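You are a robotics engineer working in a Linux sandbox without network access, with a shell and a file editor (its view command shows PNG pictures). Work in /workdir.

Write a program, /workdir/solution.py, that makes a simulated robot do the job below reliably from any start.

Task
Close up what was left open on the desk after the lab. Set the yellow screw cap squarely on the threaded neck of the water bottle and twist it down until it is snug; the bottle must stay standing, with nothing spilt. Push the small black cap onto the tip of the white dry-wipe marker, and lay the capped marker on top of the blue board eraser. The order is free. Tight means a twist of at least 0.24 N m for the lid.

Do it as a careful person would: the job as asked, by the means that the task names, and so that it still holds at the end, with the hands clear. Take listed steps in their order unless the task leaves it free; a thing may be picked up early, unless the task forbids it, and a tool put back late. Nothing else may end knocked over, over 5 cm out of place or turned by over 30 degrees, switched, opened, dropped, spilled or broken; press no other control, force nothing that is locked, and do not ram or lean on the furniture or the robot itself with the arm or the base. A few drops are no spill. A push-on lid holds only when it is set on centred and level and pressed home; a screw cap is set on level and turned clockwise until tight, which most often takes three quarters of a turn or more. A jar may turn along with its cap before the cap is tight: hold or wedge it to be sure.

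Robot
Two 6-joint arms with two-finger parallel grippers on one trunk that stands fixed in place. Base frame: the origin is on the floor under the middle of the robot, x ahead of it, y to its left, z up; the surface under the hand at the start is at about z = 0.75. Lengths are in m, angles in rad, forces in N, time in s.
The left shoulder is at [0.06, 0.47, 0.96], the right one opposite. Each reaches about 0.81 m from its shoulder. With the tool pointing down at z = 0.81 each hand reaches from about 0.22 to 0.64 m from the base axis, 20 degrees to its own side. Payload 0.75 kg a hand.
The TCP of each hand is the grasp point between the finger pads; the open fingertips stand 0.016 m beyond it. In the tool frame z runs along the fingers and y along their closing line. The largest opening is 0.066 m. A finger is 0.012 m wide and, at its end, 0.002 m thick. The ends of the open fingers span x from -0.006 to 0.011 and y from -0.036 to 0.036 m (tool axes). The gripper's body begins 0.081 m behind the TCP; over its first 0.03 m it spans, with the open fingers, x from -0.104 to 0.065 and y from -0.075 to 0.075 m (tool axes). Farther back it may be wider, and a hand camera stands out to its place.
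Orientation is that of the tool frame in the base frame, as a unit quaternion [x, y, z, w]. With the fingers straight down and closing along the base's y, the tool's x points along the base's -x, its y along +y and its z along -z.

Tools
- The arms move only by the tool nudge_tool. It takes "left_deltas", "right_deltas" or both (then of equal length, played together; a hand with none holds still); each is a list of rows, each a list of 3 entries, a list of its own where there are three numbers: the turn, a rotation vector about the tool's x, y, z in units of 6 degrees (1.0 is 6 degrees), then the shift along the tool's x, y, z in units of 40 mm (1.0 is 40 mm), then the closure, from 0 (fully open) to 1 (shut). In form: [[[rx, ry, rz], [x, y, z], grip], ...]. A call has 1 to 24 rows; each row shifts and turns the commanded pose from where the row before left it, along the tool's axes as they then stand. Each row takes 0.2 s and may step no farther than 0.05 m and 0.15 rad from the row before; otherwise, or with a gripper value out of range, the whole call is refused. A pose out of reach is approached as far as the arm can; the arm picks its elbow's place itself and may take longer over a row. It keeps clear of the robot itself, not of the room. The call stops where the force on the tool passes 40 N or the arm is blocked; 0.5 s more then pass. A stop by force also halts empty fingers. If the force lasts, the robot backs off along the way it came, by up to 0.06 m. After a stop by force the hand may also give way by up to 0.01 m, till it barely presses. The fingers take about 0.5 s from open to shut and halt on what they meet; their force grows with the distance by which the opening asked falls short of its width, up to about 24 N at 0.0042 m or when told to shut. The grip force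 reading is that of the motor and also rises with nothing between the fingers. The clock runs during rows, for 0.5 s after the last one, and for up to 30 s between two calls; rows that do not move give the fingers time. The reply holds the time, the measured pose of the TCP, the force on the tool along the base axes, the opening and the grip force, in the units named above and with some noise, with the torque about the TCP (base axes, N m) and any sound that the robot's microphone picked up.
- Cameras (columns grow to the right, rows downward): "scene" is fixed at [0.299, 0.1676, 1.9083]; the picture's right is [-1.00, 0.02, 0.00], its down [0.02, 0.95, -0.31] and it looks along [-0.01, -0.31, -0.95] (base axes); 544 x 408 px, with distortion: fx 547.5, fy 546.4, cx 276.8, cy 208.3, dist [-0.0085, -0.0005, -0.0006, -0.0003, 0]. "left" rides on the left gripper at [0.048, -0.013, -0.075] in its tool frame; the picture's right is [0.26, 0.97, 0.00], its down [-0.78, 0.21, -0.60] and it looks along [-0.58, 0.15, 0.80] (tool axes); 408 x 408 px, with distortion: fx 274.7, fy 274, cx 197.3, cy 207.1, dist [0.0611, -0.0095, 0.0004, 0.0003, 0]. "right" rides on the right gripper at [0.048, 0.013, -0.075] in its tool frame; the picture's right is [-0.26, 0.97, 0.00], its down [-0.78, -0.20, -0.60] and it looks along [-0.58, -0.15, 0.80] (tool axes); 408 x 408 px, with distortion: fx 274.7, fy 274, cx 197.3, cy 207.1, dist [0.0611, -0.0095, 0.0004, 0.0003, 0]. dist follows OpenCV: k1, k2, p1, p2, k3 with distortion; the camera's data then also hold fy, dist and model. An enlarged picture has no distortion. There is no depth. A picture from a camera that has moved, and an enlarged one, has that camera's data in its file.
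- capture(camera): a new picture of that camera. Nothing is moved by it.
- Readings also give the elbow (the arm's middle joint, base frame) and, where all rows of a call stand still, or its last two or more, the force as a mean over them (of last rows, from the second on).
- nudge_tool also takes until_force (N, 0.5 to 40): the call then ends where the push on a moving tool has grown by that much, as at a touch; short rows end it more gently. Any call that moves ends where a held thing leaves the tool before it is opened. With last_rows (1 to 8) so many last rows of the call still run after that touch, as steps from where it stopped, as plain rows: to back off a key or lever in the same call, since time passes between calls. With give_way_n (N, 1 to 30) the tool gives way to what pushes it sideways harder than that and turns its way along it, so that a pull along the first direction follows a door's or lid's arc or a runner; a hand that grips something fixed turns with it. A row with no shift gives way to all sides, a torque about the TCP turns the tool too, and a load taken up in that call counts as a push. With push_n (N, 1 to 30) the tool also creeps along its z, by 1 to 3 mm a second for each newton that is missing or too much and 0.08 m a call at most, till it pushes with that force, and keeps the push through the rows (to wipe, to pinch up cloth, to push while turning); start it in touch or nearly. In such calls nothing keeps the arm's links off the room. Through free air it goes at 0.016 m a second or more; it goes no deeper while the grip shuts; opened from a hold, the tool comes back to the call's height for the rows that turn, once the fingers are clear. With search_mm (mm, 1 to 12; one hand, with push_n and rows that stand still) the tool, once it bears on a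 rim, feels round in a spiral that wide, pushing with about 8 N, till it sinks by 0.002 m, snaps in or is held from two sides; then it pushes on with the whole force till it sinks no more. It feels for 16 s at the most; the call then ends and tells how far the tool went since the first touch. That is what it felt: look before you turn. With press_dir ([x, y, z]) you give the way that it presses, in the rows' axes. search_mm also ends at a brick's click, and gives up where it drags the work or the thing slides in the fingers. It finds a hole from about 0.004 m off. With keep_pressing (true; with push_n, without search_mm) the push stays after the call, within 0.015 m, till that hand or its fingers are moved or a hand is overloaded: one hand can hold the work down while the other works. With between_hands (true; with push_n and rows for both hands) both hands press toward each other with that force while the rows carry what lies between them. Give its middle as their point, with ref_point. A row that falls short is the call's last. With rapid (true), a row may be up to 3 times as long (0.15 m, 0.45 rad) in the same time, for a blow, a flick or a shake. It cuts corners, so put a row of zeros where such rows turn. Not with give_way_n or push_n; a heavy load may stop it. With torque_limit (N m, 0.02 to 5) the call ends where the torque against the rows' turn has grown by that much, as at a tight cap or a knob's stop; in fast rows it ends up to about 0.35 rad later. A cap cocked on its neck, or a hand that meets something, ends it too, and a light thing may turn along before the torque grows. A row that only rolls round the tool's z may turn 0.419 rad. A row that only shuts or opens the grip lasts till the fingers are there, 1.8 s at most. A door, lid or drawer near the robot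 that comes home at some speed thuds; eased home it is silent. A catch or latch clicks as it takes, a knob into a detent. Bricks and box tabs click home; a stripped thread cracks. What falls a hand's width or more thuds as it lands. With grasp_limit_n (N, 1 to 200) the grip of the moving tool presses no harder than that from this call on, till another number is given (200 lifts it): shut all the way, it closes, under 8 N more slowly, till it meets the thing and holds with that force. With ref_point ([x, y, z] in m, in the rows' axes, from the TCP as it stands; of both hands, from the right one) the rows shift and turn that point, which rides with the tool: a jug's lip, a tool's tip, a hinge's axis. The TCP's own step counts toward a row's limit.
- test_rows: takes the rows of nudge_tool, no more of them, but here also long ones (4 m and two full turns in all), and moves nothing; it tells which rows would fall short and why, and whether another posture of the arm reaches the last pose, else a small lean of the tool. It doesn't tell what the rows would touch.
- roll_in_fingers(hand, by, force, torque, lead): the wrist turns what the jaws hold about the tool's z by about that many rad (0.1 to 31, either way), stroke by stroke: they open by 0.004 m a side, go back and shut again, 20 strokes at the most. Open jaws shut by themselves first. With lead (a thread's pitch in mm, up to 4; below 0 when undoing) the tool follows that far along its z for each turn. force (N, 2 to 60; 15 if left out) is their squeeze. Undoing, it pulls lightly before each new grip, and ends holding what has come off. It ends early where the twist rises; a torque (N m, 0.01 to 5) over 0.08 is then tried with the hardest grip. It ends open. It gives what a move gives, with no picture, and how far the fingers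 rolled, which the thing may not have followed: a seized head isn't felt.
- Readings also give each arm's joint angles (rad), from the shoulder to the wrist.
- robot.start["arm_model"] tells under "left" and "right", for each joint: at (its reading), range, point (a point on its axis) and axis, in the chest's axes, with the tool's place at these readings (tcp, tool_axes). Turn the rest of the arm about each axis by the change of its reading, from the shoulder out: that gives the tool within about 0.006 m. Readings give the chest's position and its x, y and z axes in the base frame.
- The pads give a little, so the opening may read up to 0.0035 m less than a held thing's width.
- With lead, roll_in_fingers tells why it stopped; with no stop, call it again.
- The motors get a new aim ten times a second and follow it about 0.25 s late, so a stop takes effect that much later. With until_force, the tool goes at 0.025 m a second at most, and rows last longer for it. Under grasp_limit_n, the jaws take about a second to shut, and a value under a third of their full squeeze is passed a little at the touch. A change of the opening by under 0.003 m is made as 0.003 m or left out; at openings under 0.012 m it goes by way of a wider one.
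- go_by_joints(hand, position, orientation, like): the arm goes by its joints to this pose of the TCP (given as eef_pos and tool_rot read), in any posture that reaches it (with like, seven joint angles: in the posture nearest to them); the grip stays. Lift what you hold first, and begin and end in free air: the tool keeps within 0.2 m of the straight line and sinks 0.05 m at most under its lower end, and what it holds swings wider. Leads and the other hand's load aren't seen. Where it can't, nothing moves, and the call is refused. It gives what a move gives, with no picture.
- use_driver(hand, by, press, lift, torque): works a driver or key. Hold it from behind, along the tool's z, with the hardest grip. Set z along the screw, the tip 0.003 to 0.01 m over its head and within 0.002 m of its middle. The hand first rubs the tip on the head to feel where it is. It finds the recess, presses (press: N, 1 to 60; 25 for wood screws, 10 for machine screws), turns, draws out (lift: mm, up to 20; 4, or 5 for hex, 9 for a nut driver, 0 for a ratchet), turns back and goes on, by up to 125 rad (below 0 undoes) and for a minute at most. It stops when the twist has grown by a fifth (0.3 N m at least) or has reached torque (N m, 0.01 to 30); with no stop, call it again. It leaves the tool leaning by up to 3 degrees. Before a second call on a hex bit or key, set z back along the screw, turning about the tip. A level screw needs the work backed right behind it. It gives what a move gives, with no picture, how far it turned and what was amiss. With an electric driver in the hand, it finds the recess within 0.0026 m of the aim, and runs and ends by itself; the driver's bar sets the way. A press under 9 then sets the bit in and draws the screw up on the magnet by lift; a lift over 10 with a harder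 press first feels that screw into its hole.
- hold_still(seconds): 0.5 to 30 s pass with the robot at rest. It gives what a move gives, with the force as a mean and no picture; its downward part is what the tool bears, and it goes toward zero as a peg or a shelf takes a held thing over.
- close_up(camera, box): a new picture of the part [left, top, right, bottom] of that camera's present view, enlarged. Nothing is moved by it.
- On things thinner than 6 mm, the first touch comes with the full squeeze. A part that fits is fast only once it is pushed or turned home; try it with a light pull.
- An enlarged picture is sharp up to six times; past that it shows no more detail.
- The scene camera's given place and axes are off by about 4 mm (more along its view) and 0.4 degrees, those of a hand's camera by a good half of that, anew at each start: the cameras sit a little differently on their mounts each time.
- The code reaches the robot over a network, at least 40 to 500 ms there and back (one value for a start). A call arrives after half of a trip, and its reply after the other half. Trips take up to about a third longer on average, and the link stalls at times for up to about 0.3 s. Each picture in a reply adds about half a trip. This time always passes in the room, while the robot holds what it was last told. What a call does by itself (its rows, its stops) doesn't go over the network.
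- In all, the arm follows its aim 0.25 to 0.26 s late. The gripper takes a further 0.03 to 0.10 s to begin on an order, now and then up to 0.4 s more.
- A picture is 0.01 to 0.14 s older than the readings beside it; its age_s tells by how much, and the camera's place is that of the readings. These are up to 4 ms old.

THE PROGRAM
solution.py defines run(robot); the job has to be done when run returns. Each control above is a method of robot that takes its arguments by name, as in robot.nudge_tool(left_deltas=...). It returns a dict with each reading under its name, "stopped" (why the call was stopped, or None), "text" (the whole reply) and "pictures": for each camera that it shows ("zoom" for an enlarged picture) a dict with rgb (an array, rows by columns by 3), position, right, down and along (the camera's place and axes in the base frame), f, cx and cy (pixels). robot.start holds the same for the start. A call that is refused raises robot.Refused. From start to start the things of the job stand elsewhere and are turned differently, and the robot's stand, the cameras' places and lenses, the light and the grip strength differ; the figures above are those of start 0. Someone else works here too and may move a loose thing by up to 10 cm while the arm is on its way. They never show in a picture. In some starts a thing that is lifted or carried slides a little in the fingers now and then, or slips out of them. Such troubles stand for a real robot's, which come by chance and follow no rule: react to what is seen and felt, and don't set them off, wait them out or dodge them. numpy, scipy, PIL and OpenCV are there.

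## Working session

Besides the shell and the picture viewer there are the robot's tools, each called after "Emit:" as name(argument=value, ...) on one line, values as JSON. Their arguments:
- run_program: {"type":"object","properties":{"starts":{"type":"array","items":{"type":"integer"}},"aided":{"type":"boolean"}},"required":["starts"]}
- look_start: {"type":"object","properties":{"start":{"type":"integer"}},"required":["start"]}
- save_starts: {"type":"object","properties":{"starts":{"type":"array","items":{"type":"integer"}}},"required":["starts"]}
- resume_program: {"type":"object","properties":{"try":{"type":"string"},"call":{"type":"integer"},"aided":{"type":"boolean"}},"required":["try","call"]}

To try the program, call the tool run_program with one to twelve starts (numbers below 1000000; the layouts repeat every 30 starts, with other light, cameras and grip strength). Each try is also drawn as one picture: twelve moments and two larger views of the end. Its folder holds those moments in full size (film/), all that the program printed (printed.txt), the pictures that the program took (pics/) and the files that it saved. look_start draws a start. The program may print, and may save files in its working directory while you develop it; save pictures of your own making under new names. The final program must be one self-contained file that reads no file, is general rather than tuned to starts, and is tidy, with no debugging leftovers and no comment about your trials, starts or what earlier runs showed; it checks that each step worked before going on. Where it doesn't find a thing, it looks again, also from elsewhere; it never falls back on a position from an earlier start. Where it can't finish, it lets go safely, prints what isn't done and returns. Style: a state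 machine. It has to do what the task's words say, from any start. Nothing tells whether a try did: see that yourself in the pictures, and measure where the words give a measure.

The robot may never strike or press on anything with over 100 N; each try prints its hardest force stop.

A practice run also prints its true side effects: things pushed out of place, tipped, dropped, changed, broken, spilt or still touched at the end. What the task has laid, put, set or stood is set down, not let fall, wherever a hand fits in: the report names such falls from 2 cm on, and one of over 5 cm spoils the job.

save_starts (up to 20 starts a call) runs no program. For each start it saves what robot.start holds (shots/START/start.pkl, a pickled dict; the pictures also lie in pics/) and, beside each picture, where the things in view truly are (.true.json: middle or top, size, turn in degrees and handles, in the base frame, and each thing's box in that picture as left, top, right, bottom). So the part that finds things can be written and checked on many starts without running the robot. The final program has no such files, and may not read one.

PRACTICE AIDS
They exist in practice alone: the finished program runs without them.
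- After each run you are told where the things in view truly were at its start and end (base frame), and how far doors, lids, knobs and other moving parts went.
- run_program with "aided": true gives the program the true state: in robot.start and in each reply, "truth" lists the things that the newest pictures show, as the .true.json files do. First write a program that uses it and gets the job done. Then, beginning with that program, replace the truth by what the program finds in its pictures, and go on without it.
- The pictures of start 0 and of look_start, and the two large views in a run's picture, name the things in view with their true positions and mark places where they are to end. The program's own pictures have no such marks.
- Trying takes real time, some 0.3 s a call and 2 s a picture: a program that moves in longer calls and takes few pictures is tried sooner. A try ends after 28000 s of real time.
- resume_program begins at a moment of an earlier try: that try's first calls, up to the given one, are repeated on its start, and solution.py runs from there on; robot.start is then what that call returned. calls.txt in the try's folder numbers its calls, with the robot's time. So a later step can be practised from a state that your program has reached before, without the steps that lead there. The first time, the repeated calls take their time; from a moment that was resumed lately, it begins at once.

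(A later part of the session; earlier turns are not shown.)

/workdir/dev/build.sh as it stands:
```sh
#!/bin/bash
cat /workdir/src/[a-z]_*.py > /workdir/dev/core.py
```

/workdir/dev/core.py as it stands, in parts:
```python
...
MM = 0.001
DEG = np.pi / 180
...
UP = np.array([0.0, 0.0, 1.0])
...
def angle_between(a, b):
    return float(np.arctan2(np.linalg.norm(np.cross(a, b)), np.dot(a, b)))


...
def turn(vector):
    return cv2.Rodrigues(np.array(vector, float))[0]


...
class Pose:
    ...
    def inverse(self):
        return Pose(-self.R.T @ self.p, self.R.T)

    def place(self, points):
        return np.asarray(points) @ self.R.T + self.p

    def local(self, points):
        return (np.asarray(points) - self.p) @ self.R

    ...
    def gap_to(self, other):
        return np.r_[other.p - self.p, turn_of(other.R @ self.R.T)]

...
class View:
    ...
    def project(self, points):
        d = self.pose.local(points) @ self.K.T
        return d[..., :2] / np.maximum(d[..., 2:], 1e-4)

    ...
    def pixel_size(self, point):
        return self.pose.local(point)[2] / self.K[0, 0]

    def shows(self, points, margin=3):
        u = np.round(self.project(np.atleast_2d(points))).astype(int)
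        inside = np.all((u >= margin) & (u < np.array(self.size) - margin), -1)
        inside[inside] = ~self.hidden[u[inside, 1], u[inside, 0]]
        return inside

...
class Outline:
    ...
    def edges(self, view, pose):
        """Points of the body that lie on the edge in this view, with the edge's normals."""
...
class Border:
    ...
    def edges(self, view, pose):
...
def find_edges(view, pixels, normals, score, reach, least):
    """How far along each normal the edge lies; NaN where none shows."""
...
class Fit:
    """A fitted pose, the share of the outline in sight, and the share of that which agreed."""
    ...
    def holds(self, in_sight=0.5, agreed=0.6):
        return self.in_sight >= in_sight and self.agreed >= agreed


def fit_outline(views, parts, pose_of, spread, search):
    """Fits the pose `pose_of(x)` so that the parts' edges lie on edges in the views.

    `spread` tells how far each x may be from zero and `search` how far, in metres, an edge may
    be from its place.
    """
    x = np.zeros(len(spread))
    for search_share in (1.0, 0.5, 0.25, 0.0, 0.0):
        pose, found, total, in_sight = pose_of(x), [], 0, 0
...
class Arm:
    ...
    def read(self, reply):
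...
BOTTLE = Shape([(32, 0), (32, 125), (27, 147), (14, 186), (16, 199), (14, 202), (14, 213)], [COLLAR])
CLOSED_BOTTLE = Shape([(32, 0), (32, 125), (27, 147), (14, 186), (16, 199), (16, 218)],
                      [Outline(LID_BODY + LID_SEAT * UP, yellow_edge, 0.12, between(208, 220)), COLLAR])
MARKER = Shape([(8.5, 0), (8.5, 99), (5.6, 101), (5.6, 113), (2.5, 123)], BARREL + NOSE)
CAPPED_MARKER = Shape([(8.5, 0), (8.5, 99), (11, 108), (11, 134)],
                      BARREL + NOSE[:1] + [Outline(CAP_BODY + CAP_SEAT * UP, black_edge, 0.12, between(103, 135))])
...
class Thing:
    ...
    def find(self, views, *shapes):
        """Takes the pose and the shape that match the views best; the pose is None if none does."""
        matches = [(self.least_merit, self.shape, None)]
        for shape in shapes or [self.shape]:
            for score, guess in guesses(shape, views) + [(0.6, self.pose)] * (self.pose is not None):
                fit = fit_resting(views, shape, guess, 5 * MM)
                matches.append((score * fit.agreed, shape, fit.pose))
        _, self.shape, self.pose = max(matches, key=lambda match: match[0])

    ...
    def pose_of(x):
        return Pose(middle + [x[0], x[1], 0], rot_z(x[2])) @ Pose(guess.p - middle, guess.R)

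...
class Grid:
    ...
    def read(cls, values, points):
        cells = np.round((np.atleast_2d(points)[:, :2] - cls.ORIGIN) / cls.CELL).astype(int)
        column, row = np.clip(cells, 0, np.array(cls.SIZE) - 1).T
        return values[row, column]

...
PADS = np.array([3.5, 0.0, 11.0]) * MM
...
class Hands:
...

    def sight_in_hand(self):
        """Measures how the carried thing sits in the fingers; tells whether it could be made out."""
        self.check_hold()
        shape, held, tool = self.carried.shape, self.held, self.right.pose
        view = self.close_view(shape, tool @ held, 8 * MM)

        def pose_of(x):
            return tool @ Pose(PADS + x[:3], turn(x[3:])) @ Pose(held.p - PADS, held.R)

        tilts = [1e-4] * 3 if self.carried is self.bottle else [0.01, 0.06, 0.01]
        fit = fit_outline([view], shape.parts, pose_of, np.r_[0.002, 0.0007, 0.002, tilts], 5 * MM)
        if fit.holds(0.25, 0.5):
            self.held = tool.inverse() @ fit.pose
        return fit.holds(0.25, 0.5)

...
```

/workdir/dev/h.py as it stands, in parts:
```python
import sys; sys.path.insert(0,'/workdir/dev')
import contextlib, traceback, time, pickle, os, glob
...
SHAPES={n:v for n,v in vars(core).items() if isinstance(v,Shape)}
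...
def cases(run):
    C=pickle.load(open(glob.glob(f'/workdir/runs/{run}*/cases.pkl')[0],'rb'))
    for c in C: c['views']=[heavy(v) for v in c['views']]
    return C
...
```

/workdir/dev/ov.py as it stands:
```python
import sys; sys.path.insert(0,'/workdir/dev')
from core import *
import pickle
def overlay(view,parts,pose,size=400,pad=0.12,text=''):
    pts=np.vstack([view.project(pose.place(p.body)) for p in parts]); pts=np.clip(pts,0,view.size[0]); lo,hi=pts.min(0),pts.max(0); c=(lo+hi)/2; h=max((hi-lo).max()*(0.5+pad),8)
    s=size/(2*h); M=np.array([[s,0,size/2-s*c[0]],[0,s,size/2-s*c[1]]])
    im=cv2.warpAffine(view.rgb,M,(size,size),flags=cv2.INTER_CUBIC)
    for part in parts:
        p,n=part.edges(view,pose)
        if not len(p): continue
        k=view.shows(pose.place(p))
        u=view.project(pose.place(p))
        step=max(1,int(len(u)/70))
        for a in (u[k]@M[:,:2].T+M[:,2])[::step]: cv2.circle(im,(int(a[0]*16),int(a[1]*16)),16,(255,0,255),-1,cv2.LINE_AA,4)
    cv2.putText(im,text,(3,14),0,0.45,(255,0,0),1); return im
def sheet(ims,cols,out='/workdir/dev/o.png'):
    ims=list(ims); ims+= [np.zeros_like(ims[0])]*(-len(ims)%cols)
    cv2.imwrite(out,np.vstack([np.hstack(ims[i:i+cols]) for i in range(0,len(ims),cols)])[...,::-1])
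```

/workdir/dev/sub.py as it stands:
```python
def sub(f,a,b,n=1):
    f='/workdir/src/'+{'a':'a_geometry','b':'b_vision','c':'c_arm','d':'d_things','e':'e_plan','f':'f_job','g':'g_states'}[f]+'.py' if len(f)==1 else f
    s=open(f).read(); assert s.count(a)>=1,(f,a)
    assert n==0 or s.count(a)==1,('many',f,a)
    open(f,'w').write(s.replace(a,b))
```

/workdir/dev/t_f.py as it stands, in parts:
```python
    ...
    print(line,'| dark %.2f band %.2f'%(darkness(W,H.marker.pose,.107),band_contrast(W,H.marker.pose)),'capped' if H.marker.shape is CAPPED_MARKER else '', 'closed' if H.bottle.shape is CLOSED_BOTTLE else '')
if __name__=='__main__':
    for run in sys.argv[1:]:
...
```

Emit:
run_program(starts=[5,6,11,1], aided=true)

```text
start 5: the program ran to its end; ended at 125 s after 107 calls; force stops 0; side effects: none; picture: runs/025_start5/film.png
truly, at the start (base frame, m): dry-wipe marker middle [0.576, -0.108, 0.758], turned -45.0 degrees; board eraser middle [0.317, -0.208, 0.764], turned -30.0 degrees; water bottle middle [0.402, -0.335, 0.856], turned -14.0 degrees; microphone mute key middle [0.299, -0.575, 0.925], slid to -0.0 (shut 0.0, open 0.002); microphone head middle [0.299, -0.575, 0.87], turned to -0.0 degrees (shut 0.0, open 35.0); monitor screen middle [0.601, -0.692, 1.033], turned to -0.0 degrees (shut 0.0, open 15.0); lid middle [0.276, -0.346, 0.756], turned -45.0 degrees; kit leaflet middle [0.422, -0.478, 0.751], its own corners [[0.332, -0.488, 0.75], [0.402, -0.566, 0.751], [0.512, -0.467, 0.75], [0.441, -0.389, 0.75]], 100% lying open; desk microphone middle [0.299, -0.575, 0.8], turned -45.0 degrees; phone home key middle [0.539, -0.468, 0.761], slid to -0.0 (shut 0.0, open 0.002); pen middle [0.569, -0.524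, 0.765], turned -42.0 degrees; microphone cord middle [0.433, -0.652, 0.781]; marker cap middle [0.418, -0.163, 0.767], turned -45.0 degrees
truly, at the end (base frame, m): dry-wipe marker middle [0.576, -0.108, 0.758], turned -45.0 degrees; board eraser middle [0.317, -0.208, 0.764], turned -30.0 degrees; water bottle middle [0.407, -0.326, 0.856], turned -95.0 degrees; lid middle [0.407, -0.326, 0.96], turned 5.0 degrees; marker cap middle [0.418, -0.163, 0.767], turned -45.0 degrees; microphone head middle [0.299, -0.575, 0.87], turned to -0.0 degrees (shut 0.0, open 35.0); kit leaflet middle [0.422, -0.478, 0.751], its own corners [[0.332, -0.488, 0.75], [0.402, -0.566, 0.751], [0.512, -0.467, 0.75], [0.441, -0.389, 0.75]], 100% lying open; phone home key middle [0.539, -0.468, 0.761], slid to -0.0 (shut 0.0, open 0.002); pen middle [0.569, -0.524, 0.765], turned -42.0 degrees; desk microphone middle [0.299, -0.575, 0.8], turned -45.0 degrees; mobile phone middle [0.586, -0.515, 0.755], turned -45.0 degrees; white bead middle [0.658, -0.465, 0.753], turned 115.0 degrees; microphone cord middle [0.433, -0.652, 0.781]; white bead middle [0.702, -0.46, 0.753], turned -165.0 degrees; sticky note leaf middle [0.754, -0.485, 0.839], its own corners [[0.764, -0.444, 0.817], [0.713, -0.495, 0.817], [0.737, -0.519, 0.866], [0.788, -0.468, 0.866]], 61% lying open; top left desk drawer middle [0.539, -0.201, 0.614], slid to 0.0 (shut 0.0, open 0.4)
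truly, parts that move: microphone mute key slides from 0 (shut) to 2 (open) mm: -0 at the start, -0 to -0 on the way, -0 at the end; microphone head turns from 0 (shut) to 35 (open) degrees: -0 at the start, -0 to -0 on the way, -0 at the end; monitor screen turns from 0 (shut) to 15 (open) degrees: -0 at the start, -0 to -0 on the way, -0 at the end; phone home key slides from 0 (shut) to 2 (open) mm: -0 at the start, -0 to -0 on the way, -0 at the end; top right desk drawer slides from 0 (shut) to 400 (open) mm: 0 at the start, 0 to 0 on the way, 0 at the end; top left desk drawer slides from 0 (shut) to 400 (open) mm: 0 at the start, 0 to 0 on the way, 0 at the end

start 6: the program ran to its end; ended at 135 s after 100 calls; force stops 0; side effects: none; picture: runs/025_start6/film.png
truly, at the start (base frame, m): dry-wipe marker middle [0.541, -0.073, 0.758], turned -45.0 degrees; board eraser middle [0.462, -0.257, 0.764], turned -30.0 degrees; water bottle middle [0.366, -0.3, 0.856], turned -138.0 degrees; microphone mute key middle [0.264, -0.54, 0.925], slid to -0.0 (shut 0.0, open 0.002); microphone head middle [0.264, -0.54, 0.87], turned to -0.0 degrees (shut 0.0, open 35.0); monitor screen middle [0.565, -0.657, 1.033], turned to -0.0 degrees (shut 0.0, open 15.0); kit leaflet middle [0.386, -0.443, 0.751], its own corners [[0.296, -0.453, 0.75], [0.366, -0.531, 0.751], [0.476, -0.432, 0.75], [0.406, -0.354, 0.75]], 100% lying open; phone home key middle [0.503, -0.433, 0.761], slid to -0.0 (shut 0.0, open 0.002); desk microphone middle [0.264, -0.54, 0.8], turned -45.0 degrees; microphone cord middle [0.398, -0.617, 0.781]; pen middle [0.534, -0.489, 0.765], turned -42.0 degrees; lid middle [0.24, -0.311, 0.756], turned -45.0 degrees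; mobile phone middle [0.55, -0.479, 0.755], turned -45.0 degrees; white bottle cap middle [0.301, -0.654, 0.76], turned -45.0 degrees; paper scrap middle [0.38, -0.663, 0.751], its own corners [[0.349, -0.644, 0.751], [0.374, -0.698, 0.751], [0.41, -0.681, 0.751], [0.385, -0.627, 0.75]], 100% lying open; sticky note middle [0.728, -0.459, 0.866], turned -45.0 degrees
truly, at the end (base frame, m): dry-wipe marker middle [0.541, -0.073, 0.758], turned -45.0 degrees; board eraser middle [0.462, -0.257, 0.764], turned -30.0 degrees; water bottle middle [0.368, -0.303, 0.856], turned 174.0 degrees; lid middle [0.368, -0.303, 0.96], turned -2.0 degrees; microphone mute key middle [0.264, -0.54, 0.925], slid to -0.0 (shut 0.0, open 0.002); microphone head middle [0.264, -0.54, 0.87], turned to -0.0 degrees (shut 0.0, open 35.0); kit leaflet middle [0.386, -0.443, 0.751], its own corners [[0.296, -0.453, 0.75], [0.366, -0.531, 0.751], [0.476, -0.432, 0.75], [0.406, -0.354, 0.75]], 100% lying open; marker cap middle [0.383, -0.128, 0.767], turned -45.0 degrees; phone home key middle [0.503, -0.433, 0.761], slid to -0.0 (shut 0.0, open 0.002); pen middle [0.534, -0.489, 0.765], turned -42.0 degrees; desk microphone middle [0.264, -0.54, 0.8], turned -45.0 degrees; mobile phone middle [0.55, -0.479, 0.755], turned -45.0 degrees; microphone cord middle [0.398, -0.617, 0.781]; monitor screen middle [0.565, -0.657, 1.033], turned to -0.0 degrees (shut 0.0, open 15.0); sticky note leaf middle [0.718, -0.45, 0.839], its own corners [[0.729, -0.409, 0.817], [0.678, -0.46, 0.817], [0.702, -0.484, 0.866], [0.753, -0.433, 0.866]], 61% lying open; sticky note middle [0.728, -0.459, 0.866], turned -45.0 degrees
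truly, parts that move: microphone mute key slides from 0 (shut) to 2 (open) mm: -0 at the start, -0 to -0 on the way, -0 at the end; microphone head turns from 0 (shut) to 35 (open) degrees: -0 at the start, -0 to -0 on the way, -0 at the end; monitor screen turns from 0 (shut) to 15 (open) degrees: -0 at the start, -0 to -0 on the way, -0 at the end; phone home key slides from 0 (shut) to 2 (open) mm: -0 at the start, -0 to -0 on the way, -0 at the end; top left desk drawer slides from 0 (shut) to 400 (open) mm: 0 at the start, 0 to 0 on the way, 0 at the end

start 11: the program ran to its end; ended at 136 s after 110 calls; force stops 0; side effects: none; picture: runs/025_start11/film.png
truly, at the start (base frame, m): dry-wipe marker middle [0.541, -0.073, 0.758], turned -45.0 degrees; board eraser middle [0.435, -0.174, 0.764], turned 59.0 degrees; water bottle middle [0.459, -0.31, 0.856], turned 25.0 degrees; microphone mute key middle [0.264, -0.539, 0.925], slid to -0.0 (shut 0.0, open 0.002); microphone head middle [0.264, -0.539, 0.87], turned to -0.0 degrees (shut 0.0, open 35.0); marker cap middle [0.383, -0.128, 0.767], turned -45.0 degrees; monitor screen middle [0.565, -0.657, 1.033], turned to -0.0 degrees (shut 0.0, open 15.0); desk microphone middle [0.264, -0.539, 0.8], turned -45.0 degrees; lid middle [0.241, -0.311, 0.756], turned -45.0 degrees; kit leaflet middle [0.386, -0.442, 0.751], its own corners [[0.296, -0.453, 0.75], [0.366, -0.531, 0.751], [0.476, -0.432, 0.75], [0.406, -0.354, 0.75]], 100% lying open; microphone cord middle [0.398, -0.617, 0.781]; phone home key middle [0.504, -0.433, 0.761], slid to -0.0 (shut 0.0, open 0.002)
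truly, at the end (base frame, m): dry-wipe marker middle [0.541, -0.073, 0.758], turned -45.0 degrees; board eraser middle [0.435, -0.174, 0.764], turned 59.0 degrees; water bottle middle [0.457, -0.301, 0.856], turned -43.0 degrees; lid middle [0.457, -0.301, 0.96], turned -14.0 degrees; phone home key middle [0.504, -0.433, 0.761], slid to -0.0 (shut 0.0, open 0.002); kit leaflet middle [0.386, -0.442, 0.751], its own corners [[0.296, -0.453, 0.75], [0.366, -0.531, 0.751], [0.476, -0.432, 0.75], [0.406, -0.354, 0.75]], 100% lying open; pen middle [0.534, -0.488, 0.765], turned -42.0 degrees; marker cap middle [0.383, -0.128, 0.767], turned -45.0 degrees; microphone mute key middle [0.264, -0.539, 0.925], slid to -0.0 (shut 0.0, open 0.002); mobile phone middle [0.55, -0.479, 0.755], turned -45.0 degrees; microphone head middle [0.264, -0.539, 0.87], turned to -0.0 degrees (shut 0.0, open 35.0); microphone cord middle [0.398, -0.617, 0.781]; desk microphone middle [0.264, -0.539, 0.8], turned -45.0 degrees; top left desk drawer middle [0.503, -0.165, 0.614], slid to 0.0 (shut 0.0, open 0.4); paper scrap middle [0.38, -0.662, 0.751], its own corners [[0.349, -0.644, 0.751], [0.374, -0.698, 0.751], [0.411, -0.681, 0.751], [0.385, -0.627, 0.75]], 100% lying open
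truly, parts that move: microphone mute key slides from 0 (shut) to 2 (open) mm: -0 at the start, -0 to -0 on the way, -0 at the end; microphone head turns from 0 (shut) to 35 (open) degrees: -0 at the start, -0 to -0 on the way, -0 at the end; monitor screen turns from 0 (shut) to 15 (open) degrees: -0 at the start, -0 to -0 on the way, -0 at the end; phone home key slides from 0 (shut) to 2 (open) mm: -0 at the start, -0 to -0 on the way, -0 at the end; blue car rear right wheel turns from 0 (shut) to 360 (open) degrees: 2.1 at the start, 2.1 to 2.1 on the way, 2.1 at the end; top left desk drawer slides from 0 (shut) to 400 (open) mm: 0 at the start, 0 to 0 on the way, 0 at the end

start 1: the program ran to its end; ended at 133 s after 96 calls; force stops 0; side effects: none; picture: runs/025_start1/film.png
truly, at the start (base frame, m): dry-wipe marker middle [0.541, -0.073, 0.758], turned -45.0 degrees; board eraser middle [0.41, -0.243, 0.764], turned 61.0 degrees; water bottle middle [0.307, -0.205, 0.856], turned -25.0 degrees; microphone mute key middle [0.264, -0.54, 0.925], slid to -0.0 (shut 0.0, open 0.002); monitor screen middle [0.565, -0.657, 1.033], turned to -0.0 degrees (shut 0.0, open 15.0); microphone head middle [0.264, -0.54, 0.87], turned to -0.0 degrees (shut 0.0, open 35.0); kit leaflet middle [0.386, -0.443, 0.751], its own corners [[0.296, -0.453, 0.75], [0.366, -0.531, 0.751], [0.476, -0.432, 0.75], [0.406, -0.354, 0.75]], 100% lying open; phone home key middle [0.503, -0.433, 0.761], slid to -0.0 (shut 0.0, open 0.002); microphone cord middle [0.398, -0.617, 0.781]; pen middle [0.534, -0.489, 0.765], turned -42.0 degrees; desk microphone middle [0.264, -0.54, 0.8], turned -45.0 degrees; mobile phone middle [0.55, -0.479, 0.755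], turned -45.0 degrees; lid middle [0.24, -0.311, 0.756], turned -45.0 degrees; white bottle cap middle [0.301, -0.654, 0.76], turned -45.0 degrees; sticky note middle [0.728, -0.459, 0.866], turned -45.0 degrees; paper scrap middle [0.38, -0.663, 0.751], its own corners [[0.349, -0.644, 0.751], [0.374, -0.698, 0.751], [0.41, -0.681, 0.751], [0.385, -0.627, 0.75]], 100% lying open
truly, at the end (base frame, m): dry-wipe marker middle [0.541, -0.073, 0.758], turned -45.0 degrees; board eraser middle [0.41, -0.243, 0.764], turned 61.0 degrees; water bottle middle [0.323, -0.21, 0.856], turned -66.0 degrees; lid middle [0.323, -0.21, 0.96], turned 15.0 degrees; marker cap middle [0.383, -0.128, 0.767], turned -45.0 degrees; microphone mute key middle [0.264, -0.54, 0.925], slid to -0.0 (shut 0.0, open 0.002); kit leaflet middle [0.386, -0.443, 0.751], its own corners [[0.296, -0.453, 0.75], [0.366, -0.531, 0.751], [0.476, -0.432, 0.75], [0.406, -0.354, 0.75]], 100% lying open; microphone head middle [0.264, -0.54, 0.87], turned to -0.0 degrees (shut 0.0, open 35.0); desk microphone middle [0.264, -0.54, 0.8], turned -45.0 degrees; pen middle [0.534, -0.489, 0.765], turned -42.0 degrees; top left desk drawer middle [0.503, -0.165, 0.614], slid to 0.0 (shut 0.0, open 0.4); mobile phone middle [0.55, -0.479, 0.755], turned -45.0 degrees
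truly, parts that move: microphone mute key slides from 0 (shut) to 2 (open) mm: -0 at the start, -0 to -0 on the way, -0 at the end; monitor screen turns from 0 (shut) to 15 (open) degrees: -0 at the start, -0 to -0 on the way, -0 at the end; microphone head turns from 0 (shut) to 35 (open) degrees: -0 at the start, -0 to -0 on the way, -0 at the end; phone home key slides from 0 (shut) to 2 (open) mm: -0 at the start, -0 to -0 on the way, -0 at the end; top left desk drawer slides from 0 (shut) to 400 (open) mm: 0 at the start, 0 to 0 on the way, 0 at the end
```

```bash
cd /workdir; for s in 5 1; do echo start $s; grep -h "turned\|!" runs/025_start$s/out.txt | sed 's/  */ /g;s/\[ /[/g;s/\. / /g;s/\.\]/]/g;s/turned //;s/push //' | cut -c1-150; done; for s in 6 11; do echo start $s; grep -h "turned\|!" runs/025_start$s/out.txt | grep "|" | sed 's/  */ /g;s/\[ /[/g;s/\. / /g;s/\.\]/]/g;s/turned //;s/push //' | cut -c1-150; done
```

```text
start 5
 mated [0.48 -0.05 22.91] 0 tw 0.01 F [-1 -1 3] h 208.5 off [-1.2 -0.4] [0 12 1 5 1] | [0.402, -0.335] yaw -14 tilt 0 lid -26
 3 0 tw 0.05 F [-3 -0 1] h 207.9 off [-1.3 -0.5] [-2 11 -7 9 14] 
 7 0 tw 0.02 F [-11 -4 -3] h 207.9 off [-3 -1.1] [-2 11 -4 7 4] 
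 13 15 tw 0.04 F [-7 -3 8] h 207.6 off [-2.1 -1.1] [-2 21 2 7 0] 
 16 30 tw 0.06 F [-5 -2 13] h 207.3 off [-1.5 -0.7] [-3 28 5 8 -2] 
 19 45 tw 0.09 F [-5 -2 14] h 207.3 off [-1 -0.3] [-3 33 8 7 -4] 
 22 60 tw 0.09 F [-4 -2 18] h 207.0 off [-0.1 -0.8] [2 36 12 2 -4] | [0.402, -0.336] yaw -16 tilt 0 lid -85
 23 75 tw 0.08 F [1 -1 22] h 206.7 off [0.5 -0.4] [4 38 14 -1 -3] 
 22 90 tw 0.07 F [-2 -3 19] h 206.4 off [0.9 0.1] [3 37 15 2 -3] 
 22 105 tw 0.05 F [-2 -2 20] h 206.3 off [1.1 0.2] [2 37 18 5 -3] 
 22 120 tw 0.00 F [4 -0 25] h 206.3 off [1.3 -0.1] [2 38 21 8 -4] | [0.403, -0.336] yaw -17 tilt 0 lid -146
 20 135 tw 0.05 F [8 0 24] h 206.2 off [1.7 -0.1] [3 35 21 7 -3] 
 18 150 tw 0.10 F [7 0 23] h 205.9 off [2 -0.2] [5 32 20 8 -2] 
 16 165 tw 0.13 F [11 3 25] h 205.8 off [2 -0.3] [7 30 21 8 -1] 
 14 180 tw 0.05 F [10 1 23] h 205.6 off [2.2 -0.5] [8 27 21 10 1] | [0.403, -0.336] yaw -17 tilt 0 lid 154
 12 195 tw 0.02 F [9 -1 21] h 205.4 off [1.9 -0.3] [9 25 20 12 3] 
 15 210 tw 0.14 F [13 2 26] h 205.2 off [0.7 0.1] [7 29 24 12 3] 
 17 225 tw 0.12 F [14 1 28] h 205.1 off [-0.1 0.2] [7 32 26 10 2] 
 18 230 tw 0.05 F [9 1 27] h 205.0 off [-1 0.4] [6 35 24 8 4] | [0.401, -0.336] yaw -18 tilt 1 lid 104
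 20 235 tw 0.08 F [10 2 25] h 205.0 off [-1.4 0.4] [4 35 24 8 3] 
 22 240 tw 0.07 F [5 0 25] h 204.9 off [-1.4 0.4] [3 38 25 7 3] | [0.401, -0.336] yaw -18 tilt 1 lid 94
 25 245 tw 0.03 F [7 0 27] h 204.8 off [-1.5 0.2] [1 41 25 7 3] 
 26 250 tw 0.08 F [8 2 28] h 204.6 off [-1.5 -0.3] [1 43 23 8 3] | [0.4, -0.336] yaw -19 tilt 1 lid 84
 27 255 tw 0.13 F [4 0 29] h 204.5 off [-1.5 -0.6] [0 44 21 9 3] 
 28 260 tw 0.13 F [-4 -5 23] h 204.4 off [-1.3 -1.9] [5 45 19 7 1] | [0.399, -0.338] yaw -27 tilt 1 lid 75
 31 265 tw 0.10 F [-4 -4 26] h 204.3 off [-1.9 -2.3] [6 49 20 8 -3] 
 33 270 tw 0.17 F [-8 -5 26] h 204.4 off [-2.5 -1.5] [5 52 19 9 -8] | [0.397, -0.337] yaw -35 tilt 1 lid 65
 35 275 tw 0.12 F [-11 -6 26] h 204.3 off [-2.5 -0.3] [4 54 20 6 -11] 
 37 280 tw 0.17 F [-8 -4 29] h 204.1 off [-2.2 1 ] [2 57 19 2 -9] | [0.396, -0.335] yaw -45 tilt 1 lid 55
 38 285 tw 0.11 F [-4 -2 32] h 204.0 off [-1.9 1.8] [-1 58 16 -1 -7] 
 36 290 tw 0.16 F [-11 -3 24] h 204.0 off [-2.3 2 ] [-5 56 12 -3 -7] | [0.396, -0.332] yaw -54 tilt 1 lid 46
 39 295 tw 0.20 F [-16 -4 22] h 204.0 off [-1.4 1.9] [-8 58 16 -5 -8] 
 42 300 tw 0.13 F [-8 0 32] h 203.7 off [-0.6 2.2] [-10 63 19 -8 -4] | [0.398, -0.331] yaw -64 tilt 1 lid 36
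 42 305 tw 0.13 F [-12 -1 28] h 204.0 off [-0.1 1.1] [-10 63 18 -9 -3] 
 43 310 tw 0.15 F [-6 2 33] h 203.8 off [0.4 0.8] [-11 64 19 -10 1] | [0.4, -0.331] yaw -73 tilt 1 lid 27
 41 315 tw 0.13 F [-7 1 30] h 203.7 off [0.8 0.2] [-11 62 17 -6 3] 
 41 320 tw 0.19 F [-2 2 32] h 203.9 off [1.3 -1.8] [-6 62 18 -5 3] | [0.403, -0.332] yaw -83 tilt 2 lid 17
 40 325 tw 0.18 F [-4 0 29] h 203.9 off [1.3 -1.8] [-3 61 16 -3 5] 
 40 330 tw 0.12 F [-10 -3 25] h 203.9 off [1.3 -2.3] [0 61 18 -0 4] | [0.405, -0.334] yaw -93 tilt 2 lid 6
 0.5 330 tw 0.16 F [-9 -4 8] h 203.8 off [2.7 -0.7] [1 28 3 7 -0] 
 0 330 tw -0.01 F [-4 -2 -1] h 204.2 off [4.3 1.7] [3 4 -7 6 -4] 
 released 330 tw -0.01 F [2 0 -8] h 244.0 off [4.3 1 ] [-0 -25 -3 4 -4] | [0.407, -0.326] yaw -95 tilt 0 lid 5
start 1
 mated [0.55 0.11 18.55] 0 tw -0.00 F [-9 -10 -6] h 207.1 off [-0.8 0.2] [-5 0 -8 13 4] | [0.308, -0.205] yaw -25 tilt 1 lid -30
 3 0 tw 0.01 F [-8 -9 -6] h 207.3 off [-0.8 -1.6] [-2 3 -15 13 13] 
 7 0 tw -0.03 F [-9 -8 -4] h 207.6 off [-1.7 -1.2] [-5 5 -12 16 10] 
 13 15 tw 0.06 F [-7 -8 4] h 207.1 off [-1.8 -1.3] [-6 15 -4 18 4] 
 16 30 tw 0.06 F [-4 -5 11] h 206.6 off [-1 -0.2] [-4 21 2 15 0] 
 19 45 tw 0.03 F [-2 -2 20] h 206.5 off [-0.7 0.1] [-4 30 9 14 -3] 
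 19 60 tw -0.02 F [0 0 24] h 206.5 off [-0.3 0.3] [-4 31 11 14 -6] | [0.306, -0.206] yaw -25 tilt 1 lid -89
 17 75 tw -0.01 F [1 0 25] h 206.4 off [0.1 0.6] [-5 28 12 13 -8] 
 15 90 tw 0.09 F [1 2 24] h 206.1 off [0.5 0.9] [-5 25 12 12 -10] 
 13 105 tw 0.05 F [-2 -2 18] h 206.0 off [0.6 1.1] [-6 23 13 12 -11] 
 14 120 tw 0.03 F [-2 -2 20] h 205.9 off [0.9 1.7] [-6 24 17 12 -9] | [0.306, -0.206] yaw -25 tilt 1 lid -150
 14 135 tw 0.11 F [-2 -1 22] h 205.6 off [1.2 1.4] [-7 24 20 13 -7] 
 13 150 tw 0.05 F [4 6 24] h 205.4 off [1.2 1 ] [-6 23 20 13 -6] 
 11 165 tw 0.05 F [4 4 22] h 205.2 off [1.1 1 ] [-6 20 18 12 -4] 
 10 180 tw 0.02 F [4 7 23] h 204.9 off [0.3 0.3] [-6 21 15 12 -2] | [0.306, -0.206] yaw -26 tilt 1 lid 149
 8 195 tw 0.10 F [3 5 18] h 204.8 off [0.1 -0.4] [-6 18 10 11 0] 
 12 210 tw 0.11 F [0 4 18] h 204.6 off [0.2 -1.1] [-3 21 10 10 4] 
 14 225 tw 0.06 F [-1 -2 15] h 204.1 off [-1.3 -1.3] [-5 24 10 14 2] 
 18 230 tw -0.03 F [2 2 21] h 204.1 off [-1.3 -1.3] [-5 28 10 16 2] | [0.305, -0.207] yaw -26 tilt 0 lid 99
 20 235 tw 0.08 F [-3 -3 19] h 204.0 off [-1.2 -1.5] [-3 32 11 13 2] 
 24 240 tw 0.02 F [-3 -4 18] h 204.0 off [-1.2 -1.5] [-2 36 11 12 2] | [0.305, -0.207] yaw -26 tilt 0 lid 88
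 26 245 tw -0.02 F [-1 -3 25] h 203.9 off [-1.2 -1.5] [-0 40 11 12 2] 
 29 250 tw 0.02 F [-6 -8 20] h 203.8 off [-1.3 -1.6] [1 43 11 11 1] | [0.305, -0.207] yaw -26 tilt 0 lid 78
 32 255 tw 0.00 F [-5 -9 22] h 203.6 off [-1.2 -1.5] [2 47 11 10 1] 
 35 260 tw 0.08 F [-8 -13 22] h 203.6 off [-1.3 -1.5] [2 51 13 11 -2] | [0.305, -0.206] yaw -27 tilt 0 lid 68
 38 265 tw 0.11 F [-7 -9 28] h 203.5 off [-2.1 -0.4] [-1 55 15 11 -3] 
 39 270 tw 0.09 F [-11 -11 27] h 203.4 off [-2.4 0.2] [-4 56 15 10 -5] | [0.304, -0.204] yaw -33 tilt 0 lid 58
 41 275 tw 0.17 F [-10 -8 31] h 203.3 off [-2.1 1.4] [-7 58 16 7 -2] 
 40 280 tw 0.24 F [-10 -6 28] h 203.2 off [-1.4 1.9] [-9 56 17 4 -2] | [0.305, -0.203] yaw -40 tilt 0 lid 49
 41 285 tw 0.20 F [-6 -4 32] h 203.3 off [-0.5 1.7] [-10 60 19 2 2] 
 40 290 tw 0.28 F [-12 -9 26] h 203.0 off [0.3 1.2] [-10 57 18 3 4] | [0.307, -0.203] yaw -47 tilt 0 lid 40
 42 295 tw 0.25 F [-3 -1 37] h 202.9 off [1.9 0.4] [-7 59 23 4 7] 
 39 300 tw 0.25 F [-4 -5 29] h 202.6 off [2.2 0.2] [-5 55 21 4 8] | [0.309, -0.204] yaw -53 tilt 0 lid 31
 39 305 tw 0.25 F [-0 -0 32] h 202.1 off [2.4 -0.4] [-3 55 24 9 8] 
 38 310 tw 0.31 F [4 2 38] h 201.6 off [2.3 -0.7] [-3 55 24 15 7] | [0.309, -0.206] yaw -60 tilt 0 lid 23
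 34 315 tw 0.19 F [4 2 35] h 201.1 off [1.5 -0.9] [-3 50 20 18 5] 
 0.5 315 tw 0.08 F [-9 -11 10] h 201.2 off [1.6 -0.9] [-1 28 2 14 -1] 
 0 315 tw 0.06 F [-10 -11 -2] h 201.6 off [3.2 1.1] [-1 -1 -6 11 -8] 
 released 315 tw -0.04 F [1 -2 -8] h 239.8 off [4.4 2.1] [1 -26 -9 6 8] | [0.323, -0.21] yaw -66 tilt 0 lid 15
start 6
 mated [-0.2 -0.01 18.64] 0 tw -0.05 F [-5 -2 1] h 208.3 off [-0.6 -0.4] [-1 10 -3 7 5] | [0.367, -0.301] yaw -138 tilt 1 lid -45
 22 60 tw 0.03 F [-13 -7 15] h 208.1 off [-0.9 0 ] [1 34 7 9 -5] | [0.364, -0.301] yaw -140 tilt 1 lid -106
 25 120 tw 0.06 F [-14 -7 16] h 207.5 off [-0.3 1.4] [-2 36 8 1 -2] | [0.365, -0.3] yaw -140 tilt 1 lid -166
 27 180 tw 0.05 F [-7 0 23] h 206.5 off [1 1] [-6 40 17 -1 -0] | [0.365, -0.301] yaw -140 tilt 1 lid 134
 22 230 tw 0.03 F [9 8 33] h 205.9 off [1.5 -0.3] [-3 35 25 -3 -3] | [0.365, -0.301] yaw -141 tilt 1 lid 83
 20 240 tw 0.08 F [6 7 32] h 205.4 off [0.5 -0.1] [-3 32 25 -3 -7] | [0.365, -0.301] yaw -141 tilt 1 lid 73
 18 250 tw 0.04 F [7 5 30] h 205.1 off [0.2 -0.4] [-2 30 22 -2 -6] | [0.365, -0.301] yaw -142 tilt 0 lid 63
 18 260 tw 0.07 F [3 4 29] h 204.9 off [0 -0.1] [-2 30 22 -1 -5] | [0.364, -0.301] yaw -142 tilt 0 lid 53
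 19 270 tw 0.08 F [1 2 20] h 204.6 off [0.6 -0.1] [-4 30 20 1 4] | [0.366, -0.301] yaw -149 tilt 0 lid 43
 23 280 tw 0.22 F [3 -0 26] h 204.7 off [1 -2.2] [3 36 22 7 5] | [0.366, -0.303] yaw -154 tilt 0 lid 34
 27 290 tw 0.21 F [2 -3 28] h 204.3 off [-0.3 -1.7] [8 41 25 9 1] | [0.365, -0.302] yaw -161 tilt 0 lid 23
 25 300 tw 0.12 F [-4 -3 24] h 204.4 off [-2.5 1.3] [2 38 20 4 -5] | [0.362, -0.299] yaw -171 tilt 0 lid 13
 28 310 tw 0.20 F [-1 2 30] h 204.2 off [-1.9 2.7] [-6 42 22 -3 -5] | [0.363, -0.298] yaw 180 tilt 0 lid 4
 released 315 tw 0.03 F [3 1 -7] h 243.7 off [3.8 -2.1] [2 -24 -6 6 4] | [0.368, -0.303] yaw 174 tilt 0 lid -2
start 11
 mated [-0.01 0.02 18.44] 0 tw 0.02 F [-3 -2 2] h 207.7 off [-1.3 0.7] [0 4 1 4 2] | [0.459, -0.31] yaw 24 tilt 0 lid -45
 21 60 tw 0.06 F [-8 -1 19] h 206.3 off [-0.1 -0.2] [-4 34 14 0 -9] | [0.457, -0.311] yaw 24 tilt 1 lid -103
 20 120 tw 0.14 F [-2 1 21] h 205.4 off [0.4 -0.1] [-4 34 16 -4 -9] | [0.458, -0.31] yaw 23 tilt 1 lid -164
 17 180 tw 0.10 F [-7 -1 13] h 204.8 off [0 0.3] [-6 28 15 1 -8] | [0.457, -0.31] yaw 23 tilt 1 lid 135
 23 230 tw 0.11 F [5 5 30] h 203.5 off [-0.2 -0.1] [-6 39 23 -0 -9] | [0.457, -0.31] yaw 22 tilt 1 lid 85
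 24 240 tw 0.04 F [-2 0 27] h 203.5 off [0.4 -0.2] [-4 40 23 -4 -6] | [0.458, -0.31] yaw 21 tilt 1 lid 75
 26 250 tw 0.01 F [-10 -1 22] h 203.2 off [-0.5 0.2] [-3 42 24 -7 -7] | [0.457, -0.31] yaw 21 tilt 0 lid 64
 26 260 tw 0.14 F [1 3 28] h 203.0 off [-0.9 0.7] [-7 43 22 -7 -7] | [0.457, -0.309] yaw 21 tilt 0 lid 55
 25 270 tw 0.19 F [-6 1 20] h 202.9 off [-0.3 0.7] [-9 41 17 -8 -0] | [0.458, -0.309] yaw 16 tilt 0 lid 46
 31 280 tw 0.17 F [6 3 28] h 202.8 off [1.1 -2.3] [-5 49 21 -0 6] | [0.46, -0.312] yaw 5 tilt 1 lid 35
 35 290 tw 0.16 F [-4 -4 26] h 202.6 off [0.7 -4.2] [3 55 24 9 2] | [0.46, -0.315] yaw -5 tilt 1 lid 24
 36 300 tw 0.24 F [4 -2 34] h 202.6 off [-0.1 -3.7] [10 59 25 16 -7] | [0.458, -0.315] yaw -16 tilt 1 lid 14
 34 310 tw 0.24 F [-7 -5 28] h 202.7 off [-0.7 1.2] [8 54 20 10 -8] | [0.456, -0.312] yaw -25 tilt 2 lid 4
 37 320 tw 0.15 F [1 -1 35] h 202.3 off [-1.8 3.3] [1 58 24 -0 -8] | [0.454, -0.309] yaw -36 tilt 2 lid -6
 released 325 tw 0.02 F [-1 -0 -8] h 240.1 off [3.2 1.2] [1 -24 -17 -1 5] | [0.457, -0.301] yaw -43 tilt 0 lid -14
```

```bash
cd /workdir; cat > /tmp/e3.py <<'EOF'
import sys; sys.path.insert(0,'/workdir/dev')
from sub import sub
s=open('/workdir/src/b_vision.py').read()
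a=s.index('def fit_outline')
s=s[:a]+'''SWELL, TRUST = 0.3 * MM, 1.0


def fit_outline(views, parts, pose_of, spread, search):
    """Fits the pose `pose_of(x)` so that the parts' edges lie on edges in the views.

    `spread` tells how far each x may be from zero and `search` how far, in metres, an edge may
    be from its place. Blur and light make outlines swell or shrink a little; that is fitted too.
    """
    spread = np.r_[spread, SWELL]
    x = np.zeros(len(spread))
    for search_share in (1.0, 0.5, 0.25, 0.0, 0.0):
        pose, found, total, in_sight = pose_of(x[:-1]), [], 0, 0
        for view in views:
            if view.pose.local(pose.p)[2] < 0.02:
                continue
            size = view.pixel_size(pose.p)
            reach = int(np.clip(search * search_share / size, 2, 40))
            for part in parts:
                points, normals = part.edges(view, pose)
                total += len(points)
                shown = view.shows(pose.place(points)) if len(points) else np.zeros(0, bool)
                if not shown.any():
                    continue
                points, normals = points[shown], normals[shown]
                pixels = view.project(pose.place(points))
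                swelling = isinstance(part, Outline) / view.pixel_size(pose.place(points))
                pixels = pixels + normals * x[-1] * swelling[:, None]
                offset = find_edges(view, pixels, normals, part.score, reach, part.least)
                ok = ~np.isnan(offset)
                in_sight += len(points)
                found.append((view, points[ok], normals[ok], pixels[ok] + normals[ok] * offset[ok, None],
                              swelling[ok], max(0.5, 0.25 * MM / size)))
        if sum(len(entry[1]) for entry in found) < 8:
            return Fit(pose)

        def distances(y):
            placed = pose_of(y[:-1])
            return np.concatenate([(np.sum((v.project(placed.place(p)) - e) * n, 1) + y[-1] * s) / noise
                                   for v, p, n, e, s, noise in found])

        softness = 1 + 6 * search_share

        def misfit(y):
            d = distances(y)
            return np.r_[np.sign(d) * softness * np.sqrt(np.log1p((d / softness) ** 2)), TRUST * y / spread]

        x = least_squares(misfit, x, x_scale=spread, max_nfev=25).x
    return Fit(pose_of(x[:-1]), in_sight / total, np.sum(np.abs(distances(x)) < 2.2) / in_sight)


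'''
open('/workdir/src/b_vision.py','w').write(s)
sub('b','return self.pose.local(point)[2] / self.K[0, 0]','return np.maximum(self.pose.local(point)[..., 2], 0.01) / self.K[0, 0]')
EOF
python3 /tmp/e3.py; bash dev/build.sh; cd dev; cat > t_h.py <<'EOF'
"""in-hand fits against the truth"""
from h import *
import core
TN={'MARKER':'dry-wipe marker','CAPPED_MARKER':'dry-wipe marker','CAP':'marker cap','LID':'lid','BOTTLE':'water bottle','CLOSED_BOTTLE':'water bottle','ERASER':'board eraser'}
MID={'MARKER':.0615,'CAPPED_MARKER':.0615,'CAP':.017,'LID':.0063,'BOTTLE':.1065,'CLOSED_BOTTLE':.1065,'ERASER':.014}
def gather(runs):
    S=[]
    for run in runs:
      for d in sorted(glob.glob(f'/workdir/runs/{run}*/cases.pkl')):
        C=cases(d.split('/')[-2]); A=[];B=[]
        for c in C:
            t=c['truth'].get(TN.get(c['shape']))
            c['t']=t if t and t['call']==c['call'] else None
            if c['kind']=='fit_resting' and c['t'] and c['fit'].agreed>.55: A.append(np.r_[t['centre'][:2],1]); B.append((c['fit'].pose.place(UP*MID[c['shape']])-t['centre'])[:2])
        A,B=np.array(A),np.array(B); A[:,:2]-=[.4,-.2]
        M=np.linalg.solve(A.T@A+np.diag([1e-3,1e-3,0]),A.T@B)
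        last=None; n=0
        for c in C:
            if c['kind']!='sight_in_hand': continue
            g=c['tool'].inverse()@c['guess']
            if last is None or min(np.abs(g.gap_to(l)).max() for l in last)>1e-6: S.append([]); n+=1
            last=(c['tool'].inverse()@c['fit'].pose,g)
            if c['t']: c['true']=np.array(c['t']['centre'])+np.r_[np.r_[np.array(c['t']['centre'][:2])-[.4,-.2],1]@M,0]
            c['run']=d.split('/')[-2]; S[-1].append(c)
    return S
def refit(seq,spread_of):
    held=seq[0]['tool'].inverse()@seq[0]['guess']; out=[]
    for c in seq:
        tool=c['tool']; shape=SHAPES[c['shape']]
        f=core.fit_outline(c['views'],shape.parts,lambda x: tool@Pose(PADS+x[:3],turn(x[3:]))@Pose(held.p-PADS,held.R),spread_of(c['shape']),5*MM)
        if f.holds(.25,.5): held=tool.inverse()@f.pose
        if c['t']:
            P=tool@held; tilt=angle_between(P.axis,UP)/DEG
            out.append((c['shape'],(P.place(UP*MID[c['shape']])-c['true'])*1e3,tilt-c['t']['tilt'],f.agreed,c['run'],c['call']))
    return out
def spread(name): return np.r_[.002,.0007,.002,[1e-4]*3 if 'BOTTLE' in name else [.01,.06,.01]]
def report(tag,R):
    line=tag
    for n in ('MARKER','CAPPED_MARKER','CAP','LID','BOTTLE','CLOSED_BOTTLE'):
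        E=np.array([np.r_[r[1],r[2],r[3]] for r in R if r[0]==n])
        if len(E): line+=' | %s%d xy %.1f z %.1f/%.1f t %.1f a %.2f'%(n[:3]+n[-1],len(E),np.sqrt(np.mean(E[:,0]**2+E[:,1]**2)),np.sqrt(np.mean(E[:,2]**2)),np.abs(E[:,2]).max(),np.sqrt(np.mean(E[:,3]**2)),E[:,4].min())
    print(line,flush=True)
if __name__=='__main__':
    S=gather(sys.argv[1].split(','))
    cnt={}; K=[]
    for s in S:
        k=(s[0]['run'],s[0]['shape']); cnt[k]=cnt.get(k,0)+1
        if cnt[k]<=2: K.append(s[:4])
    for sw,tr_ in ((1e-6,1),(.3,1),(.3,3),(.6,3),(.6,6),(1e-6,6)):
        core.SWELL=sw*MM; core.TRUST=tr_
        report(f'{sw} {tr_}',[r for s in K for r in refit(s,spread)])
EOF
python3 t_h.py 019,020,025
```

```text
1e-06 1 | MARR36 xy 1.9 z 1.9/4.7 t 1.7 a 0.83 | CAPR32 xy 2.3 z 2.6/6.5 t 1.2 a 0.54 | CAPP23 xy 1.3 z 1.3/2.7 t 1.2 a 0.76 | LIDD16 xy 0.8 z 0.8/2.2 t 1.3 a 0.96 | BOTE7 xy 1.5 z 3.2/5.1 t 0.5 a 0.84 | CLOE8 xy 0.6 z 0.4/0.7 t 0.3 a 0.85
0.3 1 | MARR36 xy 2.0 z 2.1/5.2 t 1.5 a 0.85 | CAPR32 xy 2.7 z 3.1/6.7 t 1.2 a 0.50 | CAPP23 xy 1.3 z 1.8/3.5 t 2.9 a 0.69 | LIDD16 xy 0.9 z 1.0/3.2 t 1.3 a 0.95 | BOTE7 xy 1.3 z 2.4/3.3 t 0.5 a 0.83 | CLOE8 xy 0.8 z 1.1/2.0 t 0.3 a 0.86
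0.3 3 | MARR36 xy 1.8 z 1.8/4.4 t 1.2 a 0.86 | CAPR32 xy 1.6 z 1.8/5.2 t 1.1 a 0.54 | CAPP23 xy 1.5 z 1.2/2.4 t 0.6 a 0.64 | LIDD16 xy 1.0 z 1.2/3.7 t 1.3 a 0.95 | BOTE7 xy 1.2 z 1.5/2.1 t 0.5 a 0.81 | CLOE8 xy 0.6 z 0.3/0.6 t 0.3 a 0.85
0.6 3 | MARR36 xy 1.8 z 1.8/4.4 t 1.2 a 0.86 | CAPR32 xy 1.4 z 1.5/4.0 t 1.0 a 0.54 | CAPP23 xy 1.4 z 1.2/2.4 t 0.6 a 0.59 | LIDD16 xy 1.0 z 1.4/4.5 t 1.3 a 0.95 | BOTE7 xy 1.1 z 1.3/1.7 t 0.5 a 0.78 | CLOE8 xy 0.6 z 0.4/0.8 t 0.3 a 0.85
0.6 6 | MARR36 xy 1.5 z 1.3/2.9 t 0.7 a 0.84 | CAPR32 xy 1.2 z 1.3/3.6 t 1.0 a 0.54 | CAPP23 xy 1.5 z 1.1/2.2 t 0.5 a 0.73 | LIDD16 xy 1.0 z 1.5/4.6 t 0.8 a 0.94 | BOTE7 xy 1.1 z 1.1/1.4 t 0.5 a 0.81 | CLOE8 xy 0.6 z 0.3/0.6 t 0.3 a 0.86
1e-06 6 | MARR36 xy 1.5 z 1.3/3.1 t 0.9 a 0.77 | CAPR32 xy 1.3 z 1.5/3.7 t 1.1 a 0.43 | CAPP23 xy 1.5 z 1.2/2.3 t 0.7 a 0.75 | LIDD16 xy 0.9 z 1.0/2.8 t 0.8 a 0.95 | BOTE7 xy 1.1 z 1.2/1.6 t 0.5 a 0.80 | CLOE8 xy 0.6 z 0.4/0.6 t 0.3 a 0.85
```

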